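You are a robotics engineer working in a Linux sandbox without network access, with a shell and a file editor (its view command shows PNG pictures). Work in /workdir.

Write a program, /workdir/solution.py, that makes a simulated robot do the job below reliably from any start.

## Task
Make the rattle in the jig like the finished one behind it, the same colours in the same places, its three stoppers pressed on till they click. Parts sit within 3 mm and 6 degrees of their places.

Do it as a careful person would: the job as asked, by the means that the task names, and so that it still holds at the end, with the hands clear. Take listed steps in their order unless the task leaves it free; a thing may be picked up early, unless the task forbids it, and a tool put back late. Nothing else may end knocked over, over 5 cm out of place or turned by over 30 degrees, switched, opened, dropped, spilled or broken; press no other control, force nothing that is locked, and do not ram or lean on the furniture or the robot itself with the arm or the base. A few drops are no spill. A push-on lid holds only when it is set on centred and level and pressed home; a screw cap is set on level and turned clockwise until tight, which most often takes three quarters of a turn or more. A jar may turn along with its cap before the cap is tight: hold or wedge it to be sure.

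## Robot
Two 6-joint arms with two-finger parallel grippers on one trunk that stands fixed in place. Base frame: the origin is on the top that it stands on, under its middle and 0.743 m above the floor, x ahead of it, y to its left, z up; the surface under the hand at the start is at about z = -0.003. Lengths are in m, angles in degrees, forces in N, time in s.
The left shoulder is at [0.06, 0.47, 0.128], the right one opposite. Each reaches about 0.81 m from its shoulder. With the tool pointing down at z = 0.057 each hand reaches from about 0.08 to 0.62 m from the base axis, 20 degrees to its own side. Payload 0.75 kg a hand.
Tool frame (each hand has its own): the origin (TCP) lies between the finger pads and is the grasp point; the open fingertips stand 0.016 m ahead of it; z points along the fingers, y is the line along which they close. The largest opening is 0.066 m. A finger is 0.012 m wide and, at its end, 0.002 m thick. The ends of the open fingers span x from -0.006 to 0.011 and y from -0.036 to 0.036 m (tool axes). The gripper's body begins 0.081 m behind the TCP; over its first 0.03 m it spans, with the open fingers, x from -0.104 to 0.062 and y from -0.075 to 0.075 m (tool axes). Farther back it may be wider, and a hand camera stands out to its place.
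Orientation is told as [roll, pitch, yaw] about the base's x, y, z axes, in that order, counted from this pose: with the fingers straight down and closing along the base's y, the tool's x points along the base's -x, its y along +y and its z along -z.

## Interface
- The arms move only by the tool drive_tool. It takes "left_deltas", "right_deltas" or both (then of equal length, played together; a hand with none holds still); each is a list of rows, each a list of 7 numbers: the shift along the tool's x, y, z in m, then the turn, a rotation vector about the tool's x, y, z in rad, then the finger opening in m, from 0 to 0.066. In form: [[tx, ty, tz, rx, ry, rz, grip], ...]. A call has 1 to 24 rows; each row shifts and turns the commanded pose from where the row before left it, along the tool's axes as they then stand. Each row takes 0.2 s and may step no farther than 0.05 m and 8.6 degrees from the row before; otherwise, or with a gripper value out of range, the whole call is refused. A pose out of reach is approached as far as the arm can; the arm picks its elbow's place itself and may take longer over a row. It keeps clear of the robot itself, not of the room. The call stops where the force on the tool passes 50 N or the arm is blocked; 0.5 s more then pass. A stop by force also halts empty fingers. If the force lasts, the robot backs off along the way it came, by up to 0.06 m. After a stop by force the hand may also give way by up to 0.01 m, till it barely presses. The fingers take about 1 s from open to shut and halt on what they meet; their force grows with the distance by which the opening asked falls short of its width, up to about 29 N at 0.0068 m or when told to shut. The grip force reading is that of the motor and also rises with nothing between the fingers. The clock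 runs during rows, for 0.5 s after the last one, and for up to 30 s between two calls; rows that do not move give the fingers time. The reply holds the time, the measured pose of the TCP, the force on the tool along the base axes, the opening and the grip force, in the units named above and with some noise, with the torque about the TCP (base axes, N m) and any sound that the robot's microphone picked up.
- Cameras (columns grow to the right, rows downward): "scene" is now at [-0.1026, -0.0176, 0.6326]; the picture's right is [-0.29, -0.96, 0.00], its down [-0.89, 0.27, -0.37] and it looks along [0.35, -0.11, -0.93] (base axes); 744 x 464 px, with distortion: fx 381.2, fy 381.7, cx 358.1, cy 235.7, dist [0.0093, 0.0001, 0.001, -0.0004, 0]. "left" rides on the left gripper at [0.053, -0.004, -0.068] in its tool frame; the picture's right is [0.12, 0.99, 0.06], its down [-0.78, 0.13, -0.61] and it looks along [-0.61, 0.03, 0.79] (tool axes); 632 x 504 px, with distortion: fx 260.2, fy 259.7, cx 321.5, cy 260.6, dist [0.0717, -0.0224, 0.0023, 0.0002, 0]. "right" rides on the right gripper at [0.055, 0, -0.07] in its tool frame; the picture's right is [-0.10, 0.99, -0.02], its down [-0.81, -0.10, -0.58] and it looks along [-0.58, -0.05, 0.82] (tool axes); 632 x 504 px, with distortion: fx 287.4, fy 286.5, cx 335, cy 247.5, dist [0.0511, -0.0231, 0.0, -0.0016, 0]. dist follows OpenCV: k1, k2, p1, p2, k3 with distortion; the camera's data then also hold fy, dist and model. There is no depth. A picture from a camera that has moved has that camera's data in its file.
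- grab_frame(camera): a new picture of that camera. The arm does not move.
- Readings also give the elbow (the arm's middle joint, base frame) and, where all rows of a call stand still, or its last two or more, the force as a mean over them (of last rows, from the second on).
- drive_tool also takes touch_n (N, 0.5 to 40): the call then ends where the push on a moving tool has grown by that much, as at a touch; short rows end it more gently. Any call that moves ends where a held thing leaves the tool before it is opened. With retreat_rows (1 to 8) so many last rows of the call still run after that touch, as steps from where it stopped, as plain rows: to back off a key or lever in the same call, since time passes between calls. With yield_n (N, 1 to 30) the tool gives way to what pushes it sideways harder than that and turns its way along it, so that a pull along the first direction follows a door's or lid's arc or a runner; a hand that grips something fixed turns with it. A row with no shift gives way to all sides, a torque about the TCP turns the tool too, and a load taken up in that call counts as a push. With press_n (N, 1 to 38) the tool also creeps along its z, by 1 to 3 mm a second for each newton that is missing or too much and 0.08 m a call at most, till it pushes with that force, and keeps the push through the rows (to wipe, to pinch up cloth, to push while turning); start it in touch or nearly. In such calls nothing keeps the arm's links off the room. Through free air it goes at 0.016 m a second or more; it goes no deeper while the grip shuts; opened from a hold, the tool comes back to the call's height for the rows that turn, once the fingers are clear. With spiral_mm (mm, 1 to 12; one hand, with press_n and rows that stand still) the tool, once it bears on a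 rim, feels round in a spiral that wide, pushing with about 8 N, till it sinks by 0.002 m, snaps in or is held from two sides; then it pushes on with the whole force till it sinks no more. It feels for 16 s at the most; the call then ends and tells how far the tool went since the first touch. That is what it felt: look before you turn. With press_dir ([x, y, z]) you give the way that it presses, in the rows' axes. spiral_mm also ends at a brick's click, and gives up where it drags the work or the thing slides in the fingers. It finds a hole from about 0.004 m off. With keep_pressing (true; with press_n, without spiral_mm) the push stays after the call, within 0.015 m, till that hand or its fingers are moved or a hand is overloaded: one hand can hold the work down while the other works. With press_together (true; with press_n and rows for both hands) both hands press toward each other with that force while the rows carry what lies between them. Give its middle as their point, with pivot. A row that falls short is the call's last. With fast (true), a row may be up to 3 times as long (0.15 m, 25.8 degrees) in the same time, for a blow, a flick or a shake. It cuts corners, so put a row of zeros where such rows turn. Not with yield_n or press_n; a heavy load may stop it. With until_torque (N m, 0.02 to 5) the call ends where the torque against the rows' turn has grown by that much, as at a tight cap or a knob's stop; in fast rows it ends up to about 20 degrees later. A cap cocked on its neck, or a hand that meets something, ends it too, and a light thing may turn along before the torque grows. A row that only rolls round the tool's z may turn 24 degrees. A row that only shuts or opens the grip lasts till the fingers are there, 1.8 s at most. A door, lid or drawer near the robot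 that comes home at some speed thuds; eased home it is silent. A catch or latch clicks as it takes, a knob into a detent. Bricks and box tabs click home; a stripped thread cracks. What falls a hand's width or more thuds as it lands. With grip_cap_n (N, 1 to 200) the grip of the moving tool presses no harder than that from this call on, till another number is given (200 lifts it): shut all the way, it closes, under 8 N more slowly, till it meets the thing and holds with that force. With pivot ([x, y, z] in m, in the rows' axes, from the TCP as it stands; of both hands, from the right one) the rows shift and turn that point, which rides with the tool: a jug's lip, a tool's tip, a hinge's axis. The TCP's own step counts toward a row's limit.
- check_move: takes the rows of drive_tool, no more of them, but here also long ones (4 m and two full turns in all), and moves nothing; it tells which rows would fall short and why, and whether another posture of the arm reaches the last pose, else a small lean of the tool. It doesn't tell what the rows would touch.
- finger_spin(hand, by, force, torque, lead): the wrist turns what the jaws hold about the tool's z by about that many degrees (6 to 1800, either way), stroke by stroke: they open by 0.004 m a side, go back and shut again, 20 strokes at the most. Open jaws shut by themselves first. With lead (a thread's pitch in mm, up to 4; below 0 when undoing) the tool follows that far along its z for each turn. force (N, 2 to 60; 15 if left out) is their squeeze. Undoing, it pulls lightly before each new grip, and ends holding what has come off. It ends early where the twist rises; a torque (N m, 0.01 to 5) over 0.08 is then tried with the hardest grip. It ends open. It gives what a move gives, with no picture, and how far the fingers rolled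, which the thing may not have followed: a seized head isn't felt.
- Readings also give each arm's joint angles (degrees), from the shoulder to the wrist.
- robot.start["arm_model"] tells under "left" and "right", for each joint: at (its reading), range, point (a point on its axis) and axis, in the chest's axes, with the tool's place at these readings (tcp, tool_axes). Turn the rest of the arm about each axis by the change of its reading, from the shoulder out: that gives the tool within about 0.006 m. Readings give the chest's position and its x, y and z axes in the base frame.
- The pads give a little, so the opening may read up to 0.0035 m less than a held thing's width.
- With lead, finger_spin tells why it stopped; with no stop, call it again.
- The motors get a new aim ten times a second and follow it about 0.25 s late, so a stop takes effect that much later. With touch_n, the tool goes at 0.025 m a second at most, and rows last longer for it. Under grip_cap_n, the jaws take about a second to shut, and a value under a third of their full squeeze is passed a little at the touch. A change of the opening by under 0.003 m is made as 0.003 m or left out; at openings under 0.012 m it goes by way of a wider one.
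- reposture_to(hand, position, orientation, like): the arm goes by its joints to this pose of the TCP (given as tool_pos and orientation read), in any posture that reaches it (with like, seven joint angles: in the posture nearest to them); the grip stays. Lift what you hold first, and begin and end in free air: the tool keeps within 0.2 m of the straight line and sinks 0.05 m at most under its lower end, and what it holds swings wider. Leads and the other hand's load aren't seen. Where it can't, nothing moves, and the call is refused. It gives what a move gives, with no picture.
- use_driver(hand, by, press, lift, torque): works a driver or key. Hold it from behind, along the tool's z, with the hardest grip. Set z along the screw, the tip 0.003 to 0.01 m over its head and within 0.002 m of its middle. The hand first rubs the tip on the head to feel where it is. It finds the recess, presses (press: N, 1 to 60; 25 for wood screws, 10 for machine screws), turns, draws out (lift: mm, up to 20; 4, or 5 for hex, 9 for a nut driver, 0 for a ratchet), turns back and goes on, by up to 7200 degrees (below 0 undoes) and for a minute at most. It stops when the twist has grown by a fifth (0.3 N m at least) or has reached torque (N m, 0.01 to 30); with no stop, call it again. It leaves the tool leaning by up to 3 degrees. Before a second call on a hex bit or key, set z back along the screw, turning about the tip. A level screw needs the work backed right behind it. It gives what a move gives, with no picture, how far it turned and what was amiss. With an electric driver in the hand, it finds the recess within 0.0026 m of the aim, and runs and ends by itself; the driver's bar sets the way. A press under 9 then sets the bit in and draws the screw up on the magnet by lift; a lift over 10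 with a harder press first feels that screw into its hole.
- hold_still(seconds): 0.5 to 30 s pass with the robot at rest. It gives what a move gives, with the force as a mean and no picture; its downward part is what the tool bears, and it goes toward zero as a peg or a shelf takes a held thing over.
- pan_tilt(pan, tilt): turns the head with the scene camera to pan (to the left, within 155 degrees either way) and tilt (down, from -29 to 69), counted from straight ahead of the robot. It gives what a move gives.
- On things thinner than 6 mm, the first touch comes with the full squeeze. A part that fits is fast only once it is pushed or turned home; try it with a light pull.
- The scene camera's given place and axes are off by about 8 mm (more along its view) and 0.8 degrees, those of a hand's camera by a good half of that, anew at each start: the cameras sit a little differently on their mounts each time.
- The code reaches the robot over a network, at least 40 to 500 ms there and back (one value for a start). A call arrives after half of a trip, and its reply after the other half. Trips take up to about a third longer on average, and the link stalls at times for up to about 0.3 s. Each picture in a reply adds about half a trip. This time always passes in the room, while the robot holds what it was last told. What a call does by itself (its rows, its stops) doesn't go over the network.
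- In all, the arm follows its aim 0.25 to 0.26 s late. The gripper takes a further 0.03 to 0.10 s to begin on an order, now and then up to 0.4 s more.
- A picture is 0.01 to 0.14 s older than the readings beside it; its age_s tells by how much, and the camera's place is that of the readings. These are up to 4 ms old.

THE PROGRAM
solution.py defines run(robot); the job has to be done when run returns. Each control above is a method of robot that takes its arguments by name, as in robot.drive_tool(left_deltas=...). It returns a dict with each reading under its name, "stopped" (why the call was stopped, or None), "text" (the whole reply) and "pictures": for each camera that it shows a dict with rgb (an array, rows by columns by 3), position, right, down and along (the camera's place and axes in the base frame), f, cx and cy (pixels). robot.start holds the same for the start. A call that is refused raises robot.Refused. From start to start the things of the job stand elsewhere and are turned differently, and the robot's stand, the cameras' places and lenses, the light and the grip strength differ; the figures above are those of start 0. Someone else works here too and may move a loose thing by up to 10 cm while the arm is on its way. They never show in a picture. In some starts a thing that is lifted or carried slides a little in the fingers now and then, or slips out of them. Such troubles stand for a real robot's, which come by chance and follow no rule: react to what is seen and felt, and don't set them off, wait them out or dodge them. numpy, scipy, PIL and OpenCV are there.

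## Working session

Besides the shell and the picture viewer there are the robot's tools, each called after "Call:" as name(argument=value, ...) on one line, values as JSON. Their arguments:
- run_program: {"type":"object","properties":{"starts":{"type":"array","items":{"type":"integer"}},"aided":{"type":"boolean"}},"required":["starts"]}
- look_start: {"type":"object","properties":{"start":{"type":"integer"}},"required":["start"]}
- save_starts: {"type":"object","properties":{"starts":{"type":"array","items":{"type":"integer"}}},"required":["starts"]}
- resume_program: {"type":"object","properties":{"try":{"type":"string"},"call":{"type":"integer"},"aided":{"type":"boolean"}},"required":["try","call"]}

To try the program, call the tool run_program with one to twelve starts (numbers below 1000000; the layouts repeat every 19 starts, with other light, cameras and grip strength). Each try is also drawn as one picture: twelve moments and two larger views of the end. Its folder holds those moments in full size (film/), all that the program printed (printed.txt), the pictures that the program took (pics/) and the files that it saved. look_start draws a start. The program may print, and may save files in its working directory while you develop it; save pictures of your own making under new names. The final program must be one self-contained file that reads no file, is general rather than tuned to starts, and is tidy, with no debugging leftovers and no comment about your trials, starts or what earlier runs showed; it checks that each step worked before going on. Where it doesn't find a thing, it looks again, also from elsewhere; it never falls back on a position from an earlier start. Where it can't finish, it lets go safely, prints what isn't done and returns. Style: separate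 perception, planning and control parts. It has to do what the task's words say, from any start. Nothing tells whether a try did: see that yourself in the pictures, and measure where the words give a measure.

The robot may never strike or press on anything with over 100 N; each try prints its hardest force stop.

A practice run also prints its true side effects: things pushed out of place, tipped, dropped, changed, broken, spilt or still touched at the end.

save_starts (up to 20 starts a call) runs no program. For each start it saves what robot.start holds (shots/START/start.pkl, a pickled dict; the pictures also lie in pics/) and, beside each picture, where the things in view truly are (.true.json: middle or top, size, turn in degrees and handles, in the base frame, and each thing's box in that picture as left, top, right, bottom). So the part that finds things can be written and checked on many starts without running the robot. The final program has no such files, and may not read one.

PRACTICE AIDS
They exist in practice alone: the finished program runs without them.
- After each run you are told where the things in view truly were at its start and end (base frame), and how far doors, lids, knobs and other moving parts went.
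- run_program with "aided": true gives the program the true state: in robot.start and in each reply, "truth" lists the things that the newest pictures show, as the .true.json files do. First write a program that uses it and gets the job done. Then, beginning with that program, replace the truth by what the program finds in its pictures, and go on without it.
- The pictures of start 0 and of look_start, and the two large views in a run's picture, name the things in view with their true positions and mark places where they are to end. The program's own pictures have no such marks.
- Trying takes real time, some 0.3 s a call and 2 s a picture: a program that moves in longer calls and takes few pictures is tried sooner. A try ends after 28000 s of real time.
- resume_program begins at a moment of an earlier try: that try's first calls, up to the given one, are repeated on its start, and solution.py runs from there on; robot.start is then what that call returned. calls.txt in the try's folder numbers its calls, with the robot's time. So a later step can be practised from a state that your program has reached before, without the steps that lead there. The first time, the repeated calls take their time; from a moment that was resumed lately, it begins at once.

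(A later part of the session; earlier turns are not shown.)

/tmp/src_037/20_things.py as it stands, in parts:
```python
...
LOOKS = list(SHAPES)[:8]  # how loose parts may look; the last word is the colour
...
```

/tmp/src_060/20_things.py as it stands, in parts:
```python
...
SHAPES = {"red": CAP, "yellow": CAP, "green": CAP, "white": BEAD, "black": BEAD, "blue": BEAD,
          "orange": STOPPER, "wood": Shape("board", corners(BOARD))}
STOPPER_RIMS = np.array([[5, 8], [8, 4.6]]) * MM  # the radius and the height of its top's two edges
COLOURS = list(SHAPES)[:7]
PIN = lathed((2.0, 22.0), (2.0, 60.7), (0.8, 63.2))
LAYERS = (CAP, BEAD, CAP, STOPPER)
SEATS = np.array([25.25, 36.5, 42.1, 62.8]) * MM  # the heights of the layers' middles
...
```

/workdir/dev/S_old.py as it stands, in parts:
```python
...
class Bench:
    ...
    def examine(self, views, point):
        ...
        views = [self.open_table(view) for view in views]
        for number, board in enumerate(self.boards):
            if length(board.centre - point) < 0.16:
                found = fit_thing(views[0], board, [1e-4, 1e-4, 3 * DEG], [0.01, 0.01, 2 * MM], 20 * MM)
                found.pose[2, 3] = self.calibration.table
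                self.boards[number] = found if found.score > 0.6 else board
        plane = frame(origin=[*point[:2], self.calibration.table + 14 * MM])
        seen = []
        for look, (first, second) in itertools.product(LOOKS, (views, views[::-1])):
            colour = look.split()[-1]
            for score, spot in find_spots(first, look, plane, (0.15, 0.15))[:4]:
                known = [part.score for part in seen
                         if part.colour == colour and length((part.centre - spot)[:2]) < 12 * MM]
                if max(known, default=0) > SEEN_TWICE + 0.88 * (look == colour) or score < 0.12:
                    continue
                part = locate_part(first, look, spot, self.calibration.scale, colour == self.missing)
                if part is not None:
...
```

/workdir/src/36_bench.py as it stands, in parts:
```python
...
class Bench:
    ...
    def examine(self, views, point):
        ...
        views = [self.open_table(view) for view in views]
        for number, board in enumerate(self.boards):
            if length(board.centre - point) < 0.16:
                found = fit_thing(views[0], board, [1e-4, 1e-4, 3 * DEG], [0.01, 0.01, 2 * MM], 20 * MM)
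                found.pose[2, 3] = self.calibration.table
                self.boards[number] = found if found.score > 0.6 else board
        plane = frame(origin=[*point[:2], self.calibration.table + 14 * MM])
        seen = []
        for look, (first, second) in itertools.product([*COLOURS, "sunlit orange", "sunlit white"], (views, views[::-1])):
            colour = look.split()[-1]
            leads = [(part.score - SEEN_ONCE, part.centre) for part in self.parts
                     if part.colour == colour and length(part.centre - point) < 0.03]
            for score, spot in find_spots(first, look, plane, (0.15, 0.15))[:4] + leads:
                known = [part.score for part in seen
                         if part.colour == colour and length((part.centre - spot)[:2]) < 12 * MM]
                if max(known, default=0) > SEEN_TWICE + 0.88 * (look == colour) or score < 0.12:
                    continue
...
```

```bash
cd /workdir && python3 - <<'E'
import re
p='src/36_bench.py'; s=open(p).read()
s=s.replace('itertools.product([*COLOURS, "sunlit orange", "sunlit white"], (views, views[::-1]))','itertools.product(LOOKS, (views, views[::-1]))')
open(p,'w').write(s)
p='src/20_things.py'; s=open(p).read()
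s=s.replace('COLOURS = list(SHAPES)[:7]\n','COLOURS = list(SHAPES)[:7]\nLOOKS = [*COLOURS, "sunlit orange", "sunlit white"]\n')
open(p,'w').write(s)
E
python3 dev/build.py dbg; ls -la solution.py; cat src/60_job.py
```

```text
1971 lines
-rw-r--r-- 1 agent agent 106575 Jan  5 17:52 solution.py
# ======================================================================================
# The job
# ======================================================================================

SQUEEZES = {CAP: (6, 12), BEAD: (20,), STOPPER: (20,)}  # newtons, in stages
LIGHT_GRIP = 3
PINCH = (24, 1)  # hard, to shut against the table's friction, then light, lest the cone be squeezed out
HOLD_DOWN = 20  # keeps pinching fingertips from riding up the cone
HARDEST_PUSH = 43


class GiveUp(Exception):
    """The job cannot be finished."""


class Assembler:
    def __init__(self, robot):
        start = robot.start
        kinematics = {side: Kinematics(start["arm_model"][side], start["chest position"]) for side in SIDES}
        brackets = {side: invert(read_pose(start, side)) @ View(side, start["pictures"][side]).nominal
                    for side in SIDES}
        self.robot = robot
        self.calibration = Calibration(kinematics, brackets)
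        self.bench = Bench(self.calibration)
        self.planner = Planner(self.bench)
        self.arms = {side: Arm(robot, side, self.calibration) for side in SIDES}
        self.parked = set()
        self.arm = self.arms["right"]
        self.held = None  # the part in the working hand, in the tool's frame
        self.passed = None  # a part that has just been laid on the handle
        self.unchecked = False  # whether a part has been at a pin since that pin was last looked at
        self.setbacks = 0
        self.tried = []  # the places at which the hands have reached for the present part
        self.pattern = None

    @property
    def variation(self):
        """An angle that changes with each setback, so that a step is not tried the same way again."""
        return (0, 35, -35, 70, -70)[self.setbacks % 5] * DEG

    @property
    def standard(self):
        """How well a first fit must match the picture; less well after a setback, for the light may be poor."""
        return 0.6 - 0.05 * self.setbacks

    # ---- moving about

    def go(self, poses, width=None):
        """Take the working arm to one of the first of these poses to which there is a clear path."""
        arm = self.arm
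        width = arm.width if width is None else width
        for pose in itertools.compress(poses, (rank < 4 or rank % 7 == 0 for rank in range(60))):
            path = self.planner.route(arm.side, arm.pose, pose, max(width, arm.opening))
            if path is not None:
                self.parked.discard(arm.side)
                arm.width = min(width, MAX_OPENING)
                arm.travel(path, pose)
                return pose
        raise NoWay(f"the {arm.side} arm has no clear way")

    def park(self, *sides):
        for side in sorted(set(sides) - self.parked):
            self.arm = self.arms[side]
            self.go(self.planner.parkings(side))
            self.parked.add(side)

    def work_with(self, side):
        self.park(*set(SIDES) - {side})
        self.arm = self.arms[side]
        return self.arm

    def hand_view(self, point, yaw, height, behind, aside=0.0):
        """A view of a point by the working hand, or None if the hand cannot get there."""
        try:
            self.go(self.planner.viewpoints(self.arm.side, point, yaw, height, behind, aside), MAX_OPENING)
        except NoWay:
            return None
        return self.arm.look()

    def head_view(self, pan=0.0, tilt=60.0):
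        self.robot.pan_tilt(pan=pan, tilt=tilt)
        view = View("scene", self.robot.grab_frame(camera="scene")["pictures"]["scene"])
        self.calibration.place(view)
        return view

    # ---- getting ready

    def find_jig_and_stand(self):
        for side, arm in self.arms.items():
            arm.anchor()
            raised = arm.raised(0.02)
            drawn_in = self.planner.drawn_in(side, self.planner.bearing(side, raised[:3, 3]))
            arm.follow(self.planner.swing(side, raised, drawn_in, 0)[1:])
        for pan, tilt in HEAD_POSES:
            view = self.head_view(pan, tilt)
            if self.calibration.find_jig(view, self.standard) and self.bench.find_stand(view, self.standard - 0.25):
                return True
        self.setbacks += 1
        return False

    def calibrate(self, side):
        """Show a hand's camera the jig from several sides."""
        self.work_with(side)
        calibration = self.calibration
        near, far = (0.09, 0.0) if side == self.planner.threading_side() else (-0.09, -0.03)
        views, fitted, before = [], 0, (calibration.state, calibration.covariance)
        for x, swerve, height in ((near, 0, 0.22), (far, 60, 0.18), (near, 120, 0.18),
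                                  (near, -60, 0.18), (far, -100, 0.18), (far, 30, 0.25),
                                  (near, -30, 0.25), (near, 90, 0.2), (far, 0, 0.18)):
            point = apply(calibration.jig(), [x, 0, PADDLE_TOP])
            yaw = self.planner.bearing(side, point) + swerve * DEG + self.variation
            view = self.hand_view(point, yaw, height, height / 4)
            if view is not None:
                views.append(view)
                fitted += calibration.track_jig(view, self.standard, first=fitted == 0) is not None
            if fitted >= 5:
                break
        if fitted >= 4 and calibration.learn_from_fingers(views):
            return True
        calibration.state, calibration.covariance = before
        self.setbacks += 1
        return False

    def read_pattern(self):
        """Read the finished rattle's colours till two views agree."""
        self.work_with(self.planner.threading_side())
        readings = []
        for swerve, behind in ((0, 0.18), (12, 0.18), (-12, 0.18), (0, 0.22), (25, 0.22), (-25, 0.22), (0, 0.26)):
            stand = self.bench.stand
            point = apply(stand @ ON_STAND, [PIN_X[1], 0, SEATS[1]])
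            view = self.hand_view(point, heading(stand[:, 1]) + swerve * DEG, 0.55 * behind, behind)
            self.pattern = self.bench.read_pattern(view) if view and self.bench.find_stand(view) else None
            if self.pattern and self.pattern in readings:
                return True
            readings.append(self.pattern)
        return False

    def survey(self, pan=0.0, tilt=60.0):
        """Look over the whole table with the head camera; tells whether parts may lie on it."""
        self.park(*SIDES)
        view = self.head_view(pan, tilt)
        self.calibration.learn_from_jig(view)
        self.bench.find_boards(view)
        self.bench.spot_parts(view)
        return bool(self.bench.parts)

    # ---- finding a part

    def inspect(self, point, height=0.135):
        """Look at a place from two sides; gives the parts that are seen there."""
        self.work_with(self.planner.side_for(point))
        yaw = self.planner.bearing(self.arm.side, point) + self.variation
        views = [self.hand_view(point, yaw, height, height / 5, aside) for aside in (-0.03, 0.03)]
        return self.bench.examine(views, point) if all(views) else []

    def follow_leads(self, colour):
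        """Visit the places where the map has a part of this colour; gives the first that is there, or None."""
        def promise(part):
            return part.score - sum(length(part.centre - place) < 0.015 for place in self.tried)

        for _ in range(8):
            leads = [part for part in self.bench.parts if part.colour == colour]
            if not leads:
                break
            lead = max(leads, key=promise)
            for part in sorted(self.inspect(lead.centre), key=lambda part: length(part.centre - lead.centre)):
                if (part.colour == colour and length(part.centre - lead.centre) < 0.03
                        and self.planner.side_for(part.centre, self.arm.side) == self.arm.side):
                    return part
            lead.score -= 0.4
            self.bench.parts = [part for part in self.bench.parts if part is not lead] + [lead] * int(lead.score > 3)
            self.setbacks += 1
        return None

    def find(self, colour):
        """A loose part of this colour, with the hand that is to take it at work."""
        if self.passed is not None:
            part, self.passed = self.passed, None
            self.work_with(self.planner.threading_side())
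            return part
        searches = [functools.partial(self.survey, *angles) for angles in HEAD_POSES]
        searches += [functools.partial(self.inspect, point, 0.18) for point in self.planner.sweep(SHAPES[colour])]
        for search in searches:
            part = self.follow_leads(colour)
            if part is not None:
                part.score = JUST_HANDLED
                self.tried.append(part.centre)
                return part
            self.bench.missing = colour
            search()
        raise GiveUp(f"no {colour} {SHAPES[colour].name} was found")

    # ---- handling a part

    def sight(self, part, search):
        """The part as the working hand sees it now."""
        view = self.arm.look()
        if self.planner.on_rest(part.centre):
            self.calibration.learn_from_jig(view.without([part.points], 10))
        part = refit(view, part, np.radians([2, 2, 8]), 1.2 * MM, search)
        if part is None:
            raise Mishap("the part is no longer where it was")
        return part

    def approach(self, part):
        """Bring the open fingers over a part; gives the grasp that they are set for."""
        for rough in (False, True):
            for grasp in self.planner.grasps(self.arm.side, part, facing(self.arm.pose) + self.variation, rough)[:16:2]:
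                try:
                    self.go([backed_off(grasp.pose, 22 * MM)], grasp.opening)
                    return grasp
                except NoWay:
                    continue
        raise Mishap("there is no room for the fingers")

    def straddle(self, part, grasp):
        """Lower the open fingers around a part, evenly on both sides; gives the part as last seen."""
        arm, planner = self.arm, self.planner

        def pose_for(seen):
            return shifted(grasp.pose, planner.grip_point(seen) - planner.grip_point(part))

        near = self.sight(part, 8 * MM)
        arm.settle(backed_off(pose_for(near), 15 * MM), 1 * MM, 3 * MM)
        if grasp.pinch:
            arm.settle(backed_off(pose_for(near), 4 * MM), 1 * MM, 2 * MM)
            arm.set_width(2 * part.radius + 6 * MM)
            arm.glide(shifted(pose_for(near), -UP * 2 * MM), 2 * MM)
            return self.sight(near, 4 * MM)
        arm.glide(pose_for(near), 4 * MM)
        for _ in range(4):
            near = self.sight(near, 4 * MM)
            miss = apply(invert(arm.pose) @ pose_for(near), PAD) - PAD
            if (abs(miss) < np.array([1.5, 0.7 if part.shape is CAP else 1.2, 1.5]) * MM).all():
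                break
            arm.settle(pose_for(near), 0.7 * MM, 1.3 * MM)
        return near

    def close_on(self, part, squeezes, tolerance):
        arm, width = self.arm, 2 * part.radius
        for squeeze in squeezes:
            arm.set_width(width - 7 * MM, squeeze)
            if arm.opening > width + tolerance:  # the fingertips may be dragging on the table
                arm.set_width(width - 7 * MM)
                arm.set_width(width - 7 * MM, squeeze)
            if abs(arm.opening - width) > tolerance:
                raise Mishap("the fingers have not closed squarely on the part")

    def pick(self, part):
        arm = self.arm
        grasp = self.approach(part)
        near = self.straddle(part, grasp)
        with arm.pressing(HOLD_DOWN) if grasp.pinch else contextlib.nullcontext():
            self.close_on(part, PINCH if grasp.pinch else SQUEEZES[part.shape], (5 if grasp.rough else 2.7) * MM)
        held = near.seen_in(invert(arm.pose))
        held.pose[1, 3] = 0
        if held.shape is BEAD and held.axis[2] > 0:
            held.pose = held.pose @ frame(turn(y=np.pi))
        self.held = held
        self.bench.parts.remove(part)
        arm.rise()
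        self.check_held()

    def check_held(self):
        """See how the held part sits in the fingers; gives the view with that part hidden."""
        view = self.arm.look()
        part = refit(view, self.held.seen_in(view.tool), 4 * DEG, 0.7 * MM, 6 * MM)
        if part is None or not self.arm.gripping:
            raise Mishap("the part does not sit in the fingers")
        if part.score > min(self.held.score, 0.7):  # a poorer fit tells only that the part is still there
            self.held = part.seen_in(invert(view.tool))
        return view.without([part.points])

    def let_go(self):
        self.arm.set_width(2 * self.held.radius + 12 * MM)
        self.held = None
        self.arm.rise(0.025)

    def lay(self, poses, drag=0.0):
        """Lay the held part down with the hand in one of these poses.

        With a drag, the hand comes down on a slant, from so far ahead to so far behind. A bottle top
        that is lightly held on its edge then catches on the table and swings top side up.
        """
        arm, held = self.arm, self.held
        low = shifted(self.go(shifted(pose, UP * 0.02) for pose in poses), -UP * 0.02)
        ahead = drag * unit(held.seen_in(low).axis * [1, 1, 0])
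        arm.settle(shifted(low, ahead + UP * (8 * MM + drag / 3)), 1.5 * MM + drag / 8, 3 * MM)
        if drag:
            arm.set_width(arm.width, LIGHT_GRIP)
        arm.glide(shifted(low, -ahead), 4 * MM)
        arm.settle(shifted(low, -ahead), 2.5 * MM + drag / 4, 1.5 * MM)
        dropped = shifted(arm.pose @ held.pose, UP * (low - arm.pose)[2, 3])
        self.bench.parts.append(Thing(held.colour, dropped, JUST_HANDLED, np.eye(3) * (3 * MM) ** 2))
        self.let_go()

    def set_down(self):
        """Leave the held part upright for the threading hand: a bottle top on the handle, else on the table."""
        planner, side, held, rest = self.planner, self.arm.side, self.held, self.bench.rest
        taken = any(part.score > SEEN_TWICE and planner.on_rest(part.centre) for part in self.bench.parts)
        if held.shape is CAP and held.axis[2] < -np.cos(40 * DEG) and not taken:
            along = rest[:3, 0] * np.sign(rest[:3, 0] @ (rest[:3, 3] - planner.shoulder(side)))
            with contextlib.suppress(NoWay):
                self.lay(planner.carries(side, held, rest[:3, 3], heading(along), 20 * DEG))
                self.passed = self.bench.parts[-1]
        elif held.shape is CAP and held.axis[2] > 0.3:
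            self.lay(planner.on_edge(side, held), DRAG)
        if self.held is not None:
            self.lay(planner.on_table(side, held))

    def recover(self):
        """After a mishap: empty the hand and raise it. A part that it has lost is sought under it first."""
        arm, held = self.arm, self.held
        if held is not None and arm.gripping:
            arm.rise()
            self.set_down()
            return
        self.held = None
        under_hand = [*apply(arm.pose, PAD)[:2], self.calibration.table + 10 * MM]
        arm.set_width(arm.width + 18 * MM * arm.closed)
        arm.glide(arm.raised(0.03, -arm.pose[:3, 2]))
        if held is not None:
            self.survey()
            self.bench.missing = held.colour
            self.bench.parts.append(Thing(held.colour, frame(origin=under_hand), JUST_HANDLED))

    # ---- at the jig

    def find_stick(self, view):
        stick = self.calibration.track_jig(view)
        if stick is None:
            raise Mishap("the jig is not in view")
        return stick

    def aim(self, pin):
        """The tool's pose in which the mouth of the held part's hole meets the pin's tip, by a new view."""
        tip = apply(self.find_stick(self.check_held()), [PIN_X[pin], 0, PIN_TOP])
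        mouth = self.held.centre + self.held.axis * self.held.half * (1 if self.held.shape is CAP else -1)
        return frame(self.arm.pose[:3, :3], tip) @ frame(origin=-mouth)

    def thread(self, pin):
        """Bring the held part over a pin, centre it again as the tip enters, and slide it down."""
        arm, jig = self.arm, self.calibration.jig()
        point = apply(jig, [PIN_X[pin], 8 * MM, PIN_TOP]) + UP * 0.018
        self.go(self.planner.carries(arm.side, self.held, point, heading(jig[:, 1]), 4 * DEG))
        goal = self.aim(pin)
        arm.clicked, self.unchecked = False, True
        for _ in range(4):
            arm.glide(shifted(goal, UP * 11 * MM))
            arm.settle(shifted(goal, UP * 3 * MM), 1.5 * MM, 1.5 * MM)
            goal = self.aim(pin)
            arm.settle(shifted(goal, UP * 3 * MM), 0.6 * MM, 2 * MM)
            arm.glide(shifted(goal, -UP * 2 * MM), 2 * MM)
            arm.settle(shifted(goal, -UP * 2 * MM), 1.5 * MM, 4 * MM)
            arm.glide(shifted(goal, -UP * 10 * MM), 2 * MM)
            goal = goal if arm.clicked else self.aim(pin)
            miss = (goal - arm.pose)[:3, 3]
            if arm.clicked or (miss[2] > 4.5 * MM and length(miss[:2]) < 4.5 * MM):
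                self.let_go()
                return
            arm.rise(max(miss[2], 0) + 3 * MM)
        raise Mishap("the part does not go on the pin")

    def seated(self, colour, pin, needed):
        """Whether a part of this colour shows so much of its outline in the next place on a pin."""
        arm = self.work_with(self.planner.threading_side())
        jig, place = self.calibration.jig(), seat(pin, self.calibration.filled[pin])
        point = (jig @ place)[:3, 3]
        others = (self.hand_view(point, heading(jig[:, 1]) + swerve, 0.13, 0.04) for swerve in (0.4, -0.4))
        for view in filter(None, itertools.chain([arm.look()], others)):
            stick = self.calibration.track_jig(view) if length(view.pose[:3, 3] - point) < 0.22 else None
            if stick is not None:
                expected = Thing(colour, stick @ place)
                part = refit(view, expected, 3 * DEG, [0.7 * MM, 0.7 * MM, 4 * MM], 5 * MM, needed)
                if (part and length(part.centre - expected.centre) < 5 * MM
                        and not (part.shape is BEAD and mere_ring(view, part))):
                    return True
        return False

    def mount(self, colour, pin):
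        """Take a part one stage on, to the threading hand or onto the pin; tells whether it is seated."""
        doubtful = self.unchecked
        if not doubtful:
            self.pick(self.find(colour))
            if self.arm.side != self.planner.threading_side() or self.held.axis[2] > -np.cos(26 * DEG):
                self.set_down()
                return False
            self.thread(pin)
        seated, self.unchecked = self.seated(colour, pin, 0.7 if doubtful else 0.35), False
        self.calibration.filled[pin] += seated
        return seated

    def press_home(self, pin):
        """Press the stopper on a pin with both fingertips; tells whether it has clicked."""
        arm = self.arm
        if not arm.clicked:
            arm.set_width(4.5 * MM)
            top = apply(self.find_stick(arm.look()) @ seat(pin, 3), UP * (STOPPER.half + 1.5 * MM))
            poses = [hand_pose(top, facing(arm.pose), own=TIP), frame(arm.pose[:3, :3], top) @ frame(origin=-TIP)]
            pose = poses[0] if self.planner.reaches(arm.side, poses[0], 0.03) else poses[1]
            arm.settle(shifted(pose, UP * 4 * MM), 0.8 * MM, 2 * MM)
            arm.glide(shifted(pose, -UP * 3 * MM), 2 * MM)
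            with arm.pressing(HARDEST_PUSH):
                pass
            arm.rise(0.02)
        return arm.clicked

    # ---- the whole job

    def insist(self, failure, step, *arguments, times=4):
        """Repeat a step till it tells that it has worked, and put the hand in order after each mishap."""
        self.setbacks, self.tried, upset = 0, [], False
        for _ in range(times):
            try:
                if upset:
                    self.recover()
                upset = False
                if step(*arguments):
                    return
            except Mishap:
                self.setbacks, upset = self.setbacks + 1, True
        raise GiveUp(failure)

    def assemble(self):
        self.insist("the jig and the finished rattle were not found", self.find_jig_and_stand)
        for side in sorted(SIDES, key=lambda side: side != self.planner.threading_side()):
            self.insist(f"the {side} hand's camera could not be calibrated", self.calibrate, side)
        self.insist("the finished rattle's colours could not be read", self.read_pattern)
        self.insist("the table could not be looked over", self.survey)
        for layer, pin in itertools.product(range(4), range(3)):
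            colour, self.bench.missing = self.pattern[pin][layer], None
            failure = f"the {colour} {LAYERS[layer].name} did not get onto pin {pin + 1}"
            self.insist(failure, self.mount, colour, pin, times=30)
            if LAYERS[layer] is STOPPER:
                self.insist(f"the stopper on pin {pin + 1} did not click", self.press_home, pin, times=6)

    def withdraw(self):
        """Leave both hands empty and clear of the work."""
        if self.held is not None or self.arm.closed:
            self.recover()
        self.park(*SIDES)
        return True


def run(robot):
    job = Assembler(robot)
    for stage in (job.assemble, functools.partial(job.insist, "the hands could not be drawn back", job.withdraw)):
        try:
            stage()
        except Exception as failure:  # whatever has gone wrong, the hands must still let go and draw back
            print(f"Not done: {failure}. The three pins hold {job.calibration.filled} of their 4 parts each.")
```

Call:
run_program(starts=[171,180,182,183,184,185,186,187])

```text
start 171: the program ran to its end; ended at 1053 s after 722 calls; force stops 0; side effects: none; picture: runs/061_start171/film.png
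truly, at the start (base frame, m): red bottle top middle [0.127, 0.276, 0.021], turned 94.0 degrees; white bead middle [0.169, -0.35, 0.005], turned 107.0 degrees; yellow bottle top middle [0.142, 0.214, 0.021], turned -76.0 degrees; green bottle top middle [0.063, 0.257, 0.021], turned -68.0 degrees; black bead middle [0.358, -0.095, 0.005], turned -108.0 degrees; red bottle top middle [0.08, 0.199, 0.021], turned 112.0 degrees; yellow bottle top middle [0.095, 0.137, 0.021], turned 109.0 degrees; blue bead middle [0.318, -0.485, 0.005], turned -47.0 degrees; green bottle top middle [0.158, 0.154, 0.021], turned 89.0 degrees; stopper middle [0.295, -0.258, 0.017], turned -97.0 degrees; stopper middle [0.259, -0.337, 0.017], turned -16.0 degrees; stopper middle [0.268, -0.42, 0.017], turned 8.0 degrees; bead board middle [0.267, -0.344, 0.006], turned -79.0 degrees; bottle top board middle [0.112, 0.205, 0.01], turned -75.0 degrees; finished rattle middle [0.462, -0.057, 0.105], turned -86.0 degrees
truly, at the end (base frame, m): red bottle top middle [0.236, -0.117, 0.04], turned -11.0 degrees; white bead middle [0.232, -0.052, 0.033], turned 57.0 degrees; yellow bottle top middle [0.232, -0.053, 0.04], turned 65.0 degrees; green bottle top middle [0.24, -0.182, 0.04], turned 131.0 degrees; red bottle top middle [0.232, -0.051, 0.022], turned 21.0 degrees; yellow bottle top middle [0.241, -0.182, 0.022], turned -10.0 degrees; blue bead middle [0.241, -0.183, 0.033], turned -41.0 degrees; green bottle top middle [0.236, -0.118, 0.022], turned -14.0 degrees; stopper middle [0.24, -0.183, 0.06], turned -119.0 degrees; stopper middle [0.231, -0.052, 0.06], turned -46.0 degrees; stopper middle [0.236, -0.117, 0.06], turned -1.0 degrees; bead board middle [0.267, -0.344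, 0.006], turned -79.0 degrees; bottle top board middle [0.109, 0.213, 0.01], turned -75.0 degrees; rattle stick middle [0.233, -0.072, 0.034], turned -86.0 degrees
calls 722 cpu 132 filled [4, 4, 4] 565close_on

start 180: the program ran to its end; ended at 1106 s after 747 calls; force stops 0; side effects: none; picture: runs/061_start180/film.png
truly, at the start (base frame, m): red bottle top middle [0.234, 0.16, 0.02], turned -141.0 degrees; white bead middle [0.372, -0.332, 0.016], turned -170.0 degrees; yellow bottle top middle [0.337, 0.241, 0.02], turned -129.0 degrees; green bottle top middle [0.282, 0.266, 0.02], turned 59.0 degrees; black bead middle [0.425, -0.199, 0.005], turned -72.0 degrees; red bottle top middle [0.259, 0.212, 0.02], turned 51.0 degrees; yellow bottle top middle [0.314, 0.19, 0.02], turned 58.0 degrees; blue bead middle [0.279, -0.452, 0.005], turned -174.0 degrees; green bottle top middle [0.289, 0.137, 0.02], turned 78.0 degrees; stopper middle [0.347, -0.284, 0.016], turned -82.0 degrees; stopper middle [0.348, -0.326, 0.016], turned -59.0 degrees; stopper middle [0.373, -0.486, 0.005], turned -6.0 degrees; rattle stick middle [0.309, -0.059, 0.031], turned -89.0 degrees; finished rattle middle [0.538, -0.043, 0.106], turned -89.0 degrees; bottle top board middle [0.286, 0.201, 0.009], turned -113.0 degrees; bead board middle [0.328, -0.348, 0.005], turned -87.0 degrees
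truly, at the end (base frame, m): red bottle top middle [0.309, -0.042, 0.021], turned 101.0 degrees; white bead middle [0.309, -0.041, 0.031], turned 178.0 degrees; yellow bottle top middle [0.309, -0.041, 0.037], turned 23.0 degrees; green bottle top middle [0.31, -0.161, 0.037], turned -72.0 degrees; black bead middle [0.31, -0.101, 0.031], turned -152.0 degrees; red bottle top middle [0.309, -0.101, 0.037], turned -74.0 degrees; yellow bottle top middle [0.311, -0.16, 0.021], turned -71.0 degrees; blue bead middle [0.311, -0.162, 0.031], turned 128.0 degrees; green bottle top middle [0.31, -0.1, 0.021], turned -48.0 degrees; stopper middle [0.311, -0.161, 0.056], turned -37.0 degrees; stopper middle [0.31, -0.101, 0.056], turned -126.0 degrees; stopper middle [0.309, -0.041, 0.056], turned -6.0 degrees; bead board middle [0.328, -0.348, 0.005], turned -87.0 degrees; bottle top board middle [0.285, 0.202, 0.009], turned -114.0 degrees
calls 747 cpu 125 filled [4, 4, 4]

start 182: the program ran to its end; ended at 1007 s after 670 calls; force stops 0; side effects: none; picture: runs/061_start182/film.png
truly, at the start (base frame, m): red bottle top middle [0.295, 0.179, 0.024], turned 97.0 degrees; white bead middle [0.298, -0.288, 0.02], turned 87.0 degrees; yellow bottle top middle [0.287, 0.304, 0.024], turned 110.0 degrees; green bottle top middle [0.352, 0.31, 0.024], turned -84.0 degrees; black bead middle [0.365, -0.046, 0.007], turned 116.0 degrees; red bottle top middle [0.364, 0.184, 0.024], turned -77.0 degrees; yellow bottle top middle [0.29, 0.241, 0.024], turned -79.0 degrees; blue bead middle [0.33, -0.064, 0.007], turned -41.0 degrees; green bottle top middle [0.356, 0.248, 0.024], turned -108.0 degrees; stopper middle [0.33, -0.307, 0.02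], turned 40.0 degrees; stopper middle [0.38, -0.305, 0.02], turned -153.0 degrees; stopper middle [0.315, -0.487, 0.007], turned 109.0 degrees; finished rattle middle [0.479, -0.053, 0.108], turned -85.0 degrees; rattle stick middle [0.249, -0.072, 0.037], turned -85.0 degrees; bottle top board middle [0.324, 0.244, 0.012], turned -85.0 degrees; bead board middle [0.346, -0.346, 0.008], turned -46.0 degrees
truly, at the end (base frame, m): red bottle top middle [0.249, -0.053, 0.025], turned -32.0 degrees; yellow bottle top middle [0.249, -0.052, 0.043], turned -31.0 degrees; green bottle top middle [0.259, -0.184, 0.043], turned 88.0 degrees; red bottle top middle [0.253, -0.118, 0.043], turned 96.0 degrees; yellow bottle top middle [0.261, -0.184, 0.025], turned 76.0 degrees; blue bead middle [0.26, -0.184, 0.036], turned -107.0 degrees; green bottle top middle [0.255, -0.118, 0.025], turned 123.0 degrees; stopper middle [0.248, -0.052, 0.063], turned 10.0 degrees; stopper middle [0.254, -0.118, 0.063], turned -174.0 degrees; stopper middle [0.259, -0.184, 0.063], turned 118.0 degrees; bead board middle [0.346, -0.346, 0.008], turned -46.0 degrees; bottle top board middle [0.322, 0.245, 0.012], turned -85.0 degrees; rattle stick middle [0.25, -0.073, 0.037], turned -85.0 degrees
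calls 670 cpu 67 filled [4, 4, 4] 182close_on

start 183: the program ran to its end; ended at 1077 s after 716 calls; force stops 0; side effects: none; picture: runs/061_start183/film.png
truly, at the start (base frame, m): red bottle top middle [0.198, 0.201, 0.015], turned -104.0 degrees; white bead middle [0.454, -0.242, -0.001], turned -123.0 degrees; yellow bottle top middle [0.203, 0.147, 0.015], turned -81.0 degrees; green bottle top middle [0.131, 0.254, 0.015], turned -74.0 degrees; black bead middle [0.437, -0.367, -0.001], turned -168.0 degrees; red bottle top middle [0.136, 0.197, 0.015], turned -88.0 degrees; yellow bottle top middle [0.143, 0.14, 0.015], turned -92.0 degrees; blue bead middle [0.29, -0.275, -0.001], turned 142.0 degrees; green bottle top middle [0.192, 0.261, 0.015], turned -61.0 degrees; stopper middle [0.368, -0.261, -0.001], turned 153.0 degrees; stopper middle [0.336, -0.346, 0.01], turned 116.0 degrees; stopper middle [0.345, -0.425, 0.01], turned 131.0 degrees; rattle stick middle [0.301, -0.081, 0.026], turned -83.0 degrees; finished rattle middle [0.53, -0.054, 0.1], turned -83.0 degrees; bottle top board middle [0.168, 0.2, 0.004], turned -85.0 degrees; bead board middle [0.311, -0.386, 0.0], turned -66.0 degrees
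truly, at the end (base frame, m): red bottle top middle [0.306, -0.122, 0.032], turned 147.0 degrees; yellow bottle top middle [0.3, -0.064, 0.032], turned 175.0 degrees; green bottle top middle [0.314, -0.183, 0.032], turned -172.0 degrees; red bottle top middle [0.3, -0.064, 0.015], turned -179.0 degrees; yellow bottle top middle [0.313, -0.184, 0.015], turned 172.0 degrees; blue bead middle [0.313, -0.183, 0.026], turned 109.0 degrees; green bottle top middle [0.306, -0.123, 0.015], turned -178.0 degrees; stopper middle [0.313, -0.183, 0.05], turned 129.0 degrees; stopper middle [0.299, -0.063, 0.05], turned 101.0 degrees; stopper middle [0.306, -0.123, 0.05], turned 132.0 degrees; bead board middle [0.311, -0.386, 0.0], turned -66.0 degrees; bottle top board middle [0.166, 0.202, 0.004], turned -85.0 degrees; rattle stick middle [0.301, -0.082, 0.026], turned -83.0 degrees
calls 716 cpu 61 filled [4, 4, 4]

start 184: the program ran to its end; ended at 1107 s after 743 calls; force stops 0; side effects: none; picture: runs/061_start184/film.png
truly, at the start (base frame, m): red bottle top middle [0.371, 0.331, 0.022], turned -63.0 degrees; white bead middle [0.285, -0.323, 0.005], turned 42.0 degrees; yellow bottle top middle [0.358, 0.394, 0.022], turned 99.0 degrees; green bottle top middle [0.292, 0.38, 0.022], turned 103.0 degrees; black bead middle [0.178, -0.301, 0.005], turned 133.0 degrees; red bottle top middle [0.307, 0.318, 0.022], turned -64.0 degrees; yellow bottle top middle [0.385, 0.271, 0.022], turned -69.0 degrees; blue bead middle [0.235, -0.129, 0.015], turned 1.0 degrees; green bottle top middle [0.32, 0.253, 0.022], turned 98.0 degrees; stopper middle [0.348, -0.232, 0.017], turned -13.0 degrees; stopper middle [0.362, -0.288, 0.017],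 turned -85.0 degrees; stopper middle [0.379, -0.33, 0.017], turned 122.0 degrees; bottle top board middle [0.339, 0.324, 0.01], turned -77.0 degrees; bead board middle [0.36, -0.296, 0.006], turned -75.0 degrees; finished rattle middle [0.491, 0.039, 0.105], turned -86.0 degrees; rattle stick middle [0.261, 0.022, 0.034], turned -86.0 degrees
truly, at the end (base frame, m): red bottle top middle [0.264, -0.025, 0.041], turned 153.0 degrees; yellow bottle top middle [0.259, 0.042, 0.041], turned -68.0 degrees; green bottle top middle [0.269, -0.092, 0.041], turned -133.0 degrees; red bottle top middle [0.26, 0.041, 0.022], turned 148.0 degrees; yellow bottle top middle [0.269, -0.092, 0.022], turned 68.0 degrees; green bottle top middle [0.265, -0.024, 0.022], turned -23.0 degrees; stopper middle [0.264, -0.025, 0.061], turned -45.0 degrees; stopper middle [0.259, 0.042, 0.061], turned -109.0 degrees; stopper middle [0.27, -0.092, 0.061], turned 105.0 degrees; bottle top board middle [0.339, 0.329, 0.01], turned -77.0 degrees; bead board middle [0.36, -0.296, 0.006], turned -75.0 degrees
calls 743 cpu 69 filled [4, 4, 4] 187close_on 329sight 543close_on

start 185: the program ran to its end; ended at 908 s after 640 calls; force stops 0; side effects: none; picture: runs/061_start185/film.png
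truly, at the start (base frame, m): red bottle top middle [0.344, 0.183, 0.023], turned 79.0 degrees; white bead middle [0.297, -0.365, 0.018], turned -53.0 degrees; yellow bottle top middle [0.345, 0.31, 0.023], turned 98.0 degrees; green bottle top middle [0.276, 0.185, 0.023], turned 76.0 degrees; black bead middle [0.354, -0.471, 0.006], turned 63.0 degrees; red bottle top middle [0.278, 0.249, 0.023], turned -86.0 degrees; yellow bottle top middle [0.278, 0.313, 0.023], turned -101.0 degrees; blue bead middle [0.402, -0.347, 0.006], turned 8.0 degrees; green bottle top middle [0.342, 0.248, 0.023], turned -68.0 degrees; stopper middle [0.259, -0.255, 0.006], turned -21.0 degrees; stopper middle [0.265, -0.336, 0.018], turned 34.0 degrees; stopper middle [0.293, -0.434, 0.018], turned -53.0 degrees; finished rattle middle [0.516, -0.059, 0.107], turned -86.0 degrees; rattle stick middle [0.286, -0.074, 0.036], turned -86.0 degrees; bottle top board middle [0.31, 0.248, 0.011], turned -91.0 degrees; bead board middle [0.247, -0.366, 0.007], turned -76.0 degrees
truly, at the end (base frame, m): red bottle top middle [0.285, -0.053, 0.024], turned -59.0 degrees; yellow bottle top middle [0.295, -0.187, 0.024], turned -54.0 degrees; green bottle top middle [0.294, -0.187, 0.042], turned -53.0 degrees; black bead middle [0.29, -0.12, 0.035], turned 70.0 degrees; red bottle top middle [0.29, -0.119, 0.042], turned 146.0 degrees; yellow bottle top middle [0.286, -0.053, 0.042], turned 111.0 degrees; blue bead middle [0.294, -0.186, 0.035], turned 0.0 degrees; green bottle top middle [0.29, -0.119, 0.024], turned 152.0 degrees; stopper middle [0.293, -0.186, 0.062], turned -115.0 degrees; stopper middle [0.285, -0.054, 0.062], turned 9.0 degrees; stopper middle [0.289, -0.12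, 0.062], turned -114.0 degrees; bead board middle [0.247, -0.366, 0.007], turned -76.0 degrees; bottle top board middle [0.31, 0.248, 0.011], turned -91.0 degrees; rattle stick middle [0.287, -0.074, 0.036], turned -87.0 degrees
calls 640 cpu 64 filled [4, 4, 4]

start 186: the program ran to its end; ended at 797 s after 620 calls; force stops 0; side effects: none; picture: runs/061_start186/film.png
truly, at the start (base frame, m): red bottle top middle [0.337, 0.214, 0.022], turned 55.0 degrees; white bead middle [0.166, -0.147, 0.007], turned -32.0 degrees; yellow bottle top middle [0.365, 0.268, 0.022], turned 94.0 degrees; green bottle top middle [0.284, 0.243, 0.022], turned -104.0 degrees; black bead middle [0.256, -0.455, 0.007], turned -69.0 degrees; red bottle top middle [0.313, 0.162, 0.022], turned 71.0 degrees; yellow bottle top middle [0.26, 0.191, 0.022], turned -102.0 degrees; blue bead middle [0.338, -0.174, 0.007], turned -30.0 degrees; green bottle top middle [0.31, 0.295, 0.022], turned 63.0 degrees; stopper middle [0.19, -0.256, 0.018], turned 55.0 degrees; stopper middle [0.214, -0.31, 0.018], turned 146.0 degrees; stopper middle [0.295, -0.469, 0.007], turned 73.0 degrees; rattle stick middle [0.281, -0.035, 0.033], turned -93.0 degrees; finished rattle middle [0.511, -0.048, 0.108], turned -93.0 degrees; bottle top board middle [0.312, 0.229, 0.011], turned -117.0 degrees; bead board middle [0.21, -0.318, 0.008], turned -60.0 degrees
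truly, at the end (base frame, m): red bottle top middle [0.282, -0.015, 0.023], turned -59.0 degrees; yellow bottle top middle [0.275, -0.136, 0.023], turned -55.0 degrees; green bottle top middle [0.279, -0.077, 0.023], turned 123.0 degrees; red bottle top middle [0.278, -0.075, 0.039], turned -69.0 degrees; yellow bottle top middle [0.282, -0.015, 0.039], turned 132.0 degrees; green bottle top middle [0.275, -0.136, 0.039], turned -85.0 degrees; stopper middle [0.275, -0.136, 0.058], turned 25.0 degrees; stopper middle [0.279, -0.076, 0.058], turned 93.0 degrees; stopper middle [0.282, -0.016, 0.058], turned 77.0 degrees; bead board middle [0.21, -0.318, 0.008], turned -60.0 degrees; bottle top board middle [0.311, 0.229, 0.011], turned -117.0 degrees
calls 620 cpu 64 filled [4, 4, 4]

start 187: the program ran to its end; ended at 1096 s after 788 calls; force stops 0; side effects: none; picture: runs/061_start187/film.png
truly, at the start (base frame, m): red bottle top middle [0.431, 0.155, 0.019], turned 79.0 degrees; white bead middle [0.408, -0.072, 0.001], turned 84.0 degrees; yellow bottle top middle [0.353, 0.282, 0.019], turned -89.0 degrees; green bottle top middle [0.36, 0.214, 0.019], turned 78.0 degrees; black bead middle [0.228, -0.159, 0.002], turned -170.0 degrees; red bottle top middle [0.424, 0.285, 0.019], turned 76.0 degrees; yellow bottle top middle [0.364, 0.149, 0.019], turned -75.0 degrees; blue bead middle [0.197, -0.427, 0.014], turned -151.0 degrees; green bottle top middle [0.429, 0.221, 0.019], turned -90.0 degrees; stopper middle [0.239, -0.242, 0.014], turned -70.0 degrees; stopper middle [0.246, -0.279, 0.014], turned -138.0 degrees; stopper middle [0.274, -0.356, 0.014], turned 99.0 degrees; finished rattle middle [0.515, -0.014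, 0.102], turned -88.0 degrees; rattle stick middle [0.285, -0.022, 0.032], turned -88.0 degrees; bottle top board middle [0.393, 0.218, 0.007], turned -86.0 degrees; bead board middle [0.226, -0.325, 0.003], turned -79.0 degrees
truly, at the end (base frame, m): red bottle top middle [0.286, -0.071, 0.039], turned 94.0 degrees; yellow bottle top middle [0.283, -0.001, 0.039], turned 141.0 degrees; green bottle top middle [0.289, -0.138, 0.039], turned -56.0 degrees; red bottle top middle [0.285, -0.001, 0.02], turned -70.0 degrees; yellow bottle top middle [0.288, -0.137, 0.02], turned -178.0 degrees; green bottle top middle [0.287, -0.071, 0.02], turned 71.0 degrees; stopper middle [0.287, -0.07, 0.06], turned -160.0 degrees; stopper middle [0.285, -0.001, 0.06], turned 170.0 degrees; stopper middle [0.289, -0.139, 0.06], turned 69.0 degrees; bead board middle [0.226, -0.325, 0.003], turned -79.0 degrees; bottle top board middle [0.393, 0.218, 0.007], turned -86.0 degrees
calls 788 cpu 78 filled [4, 4, 4]
```

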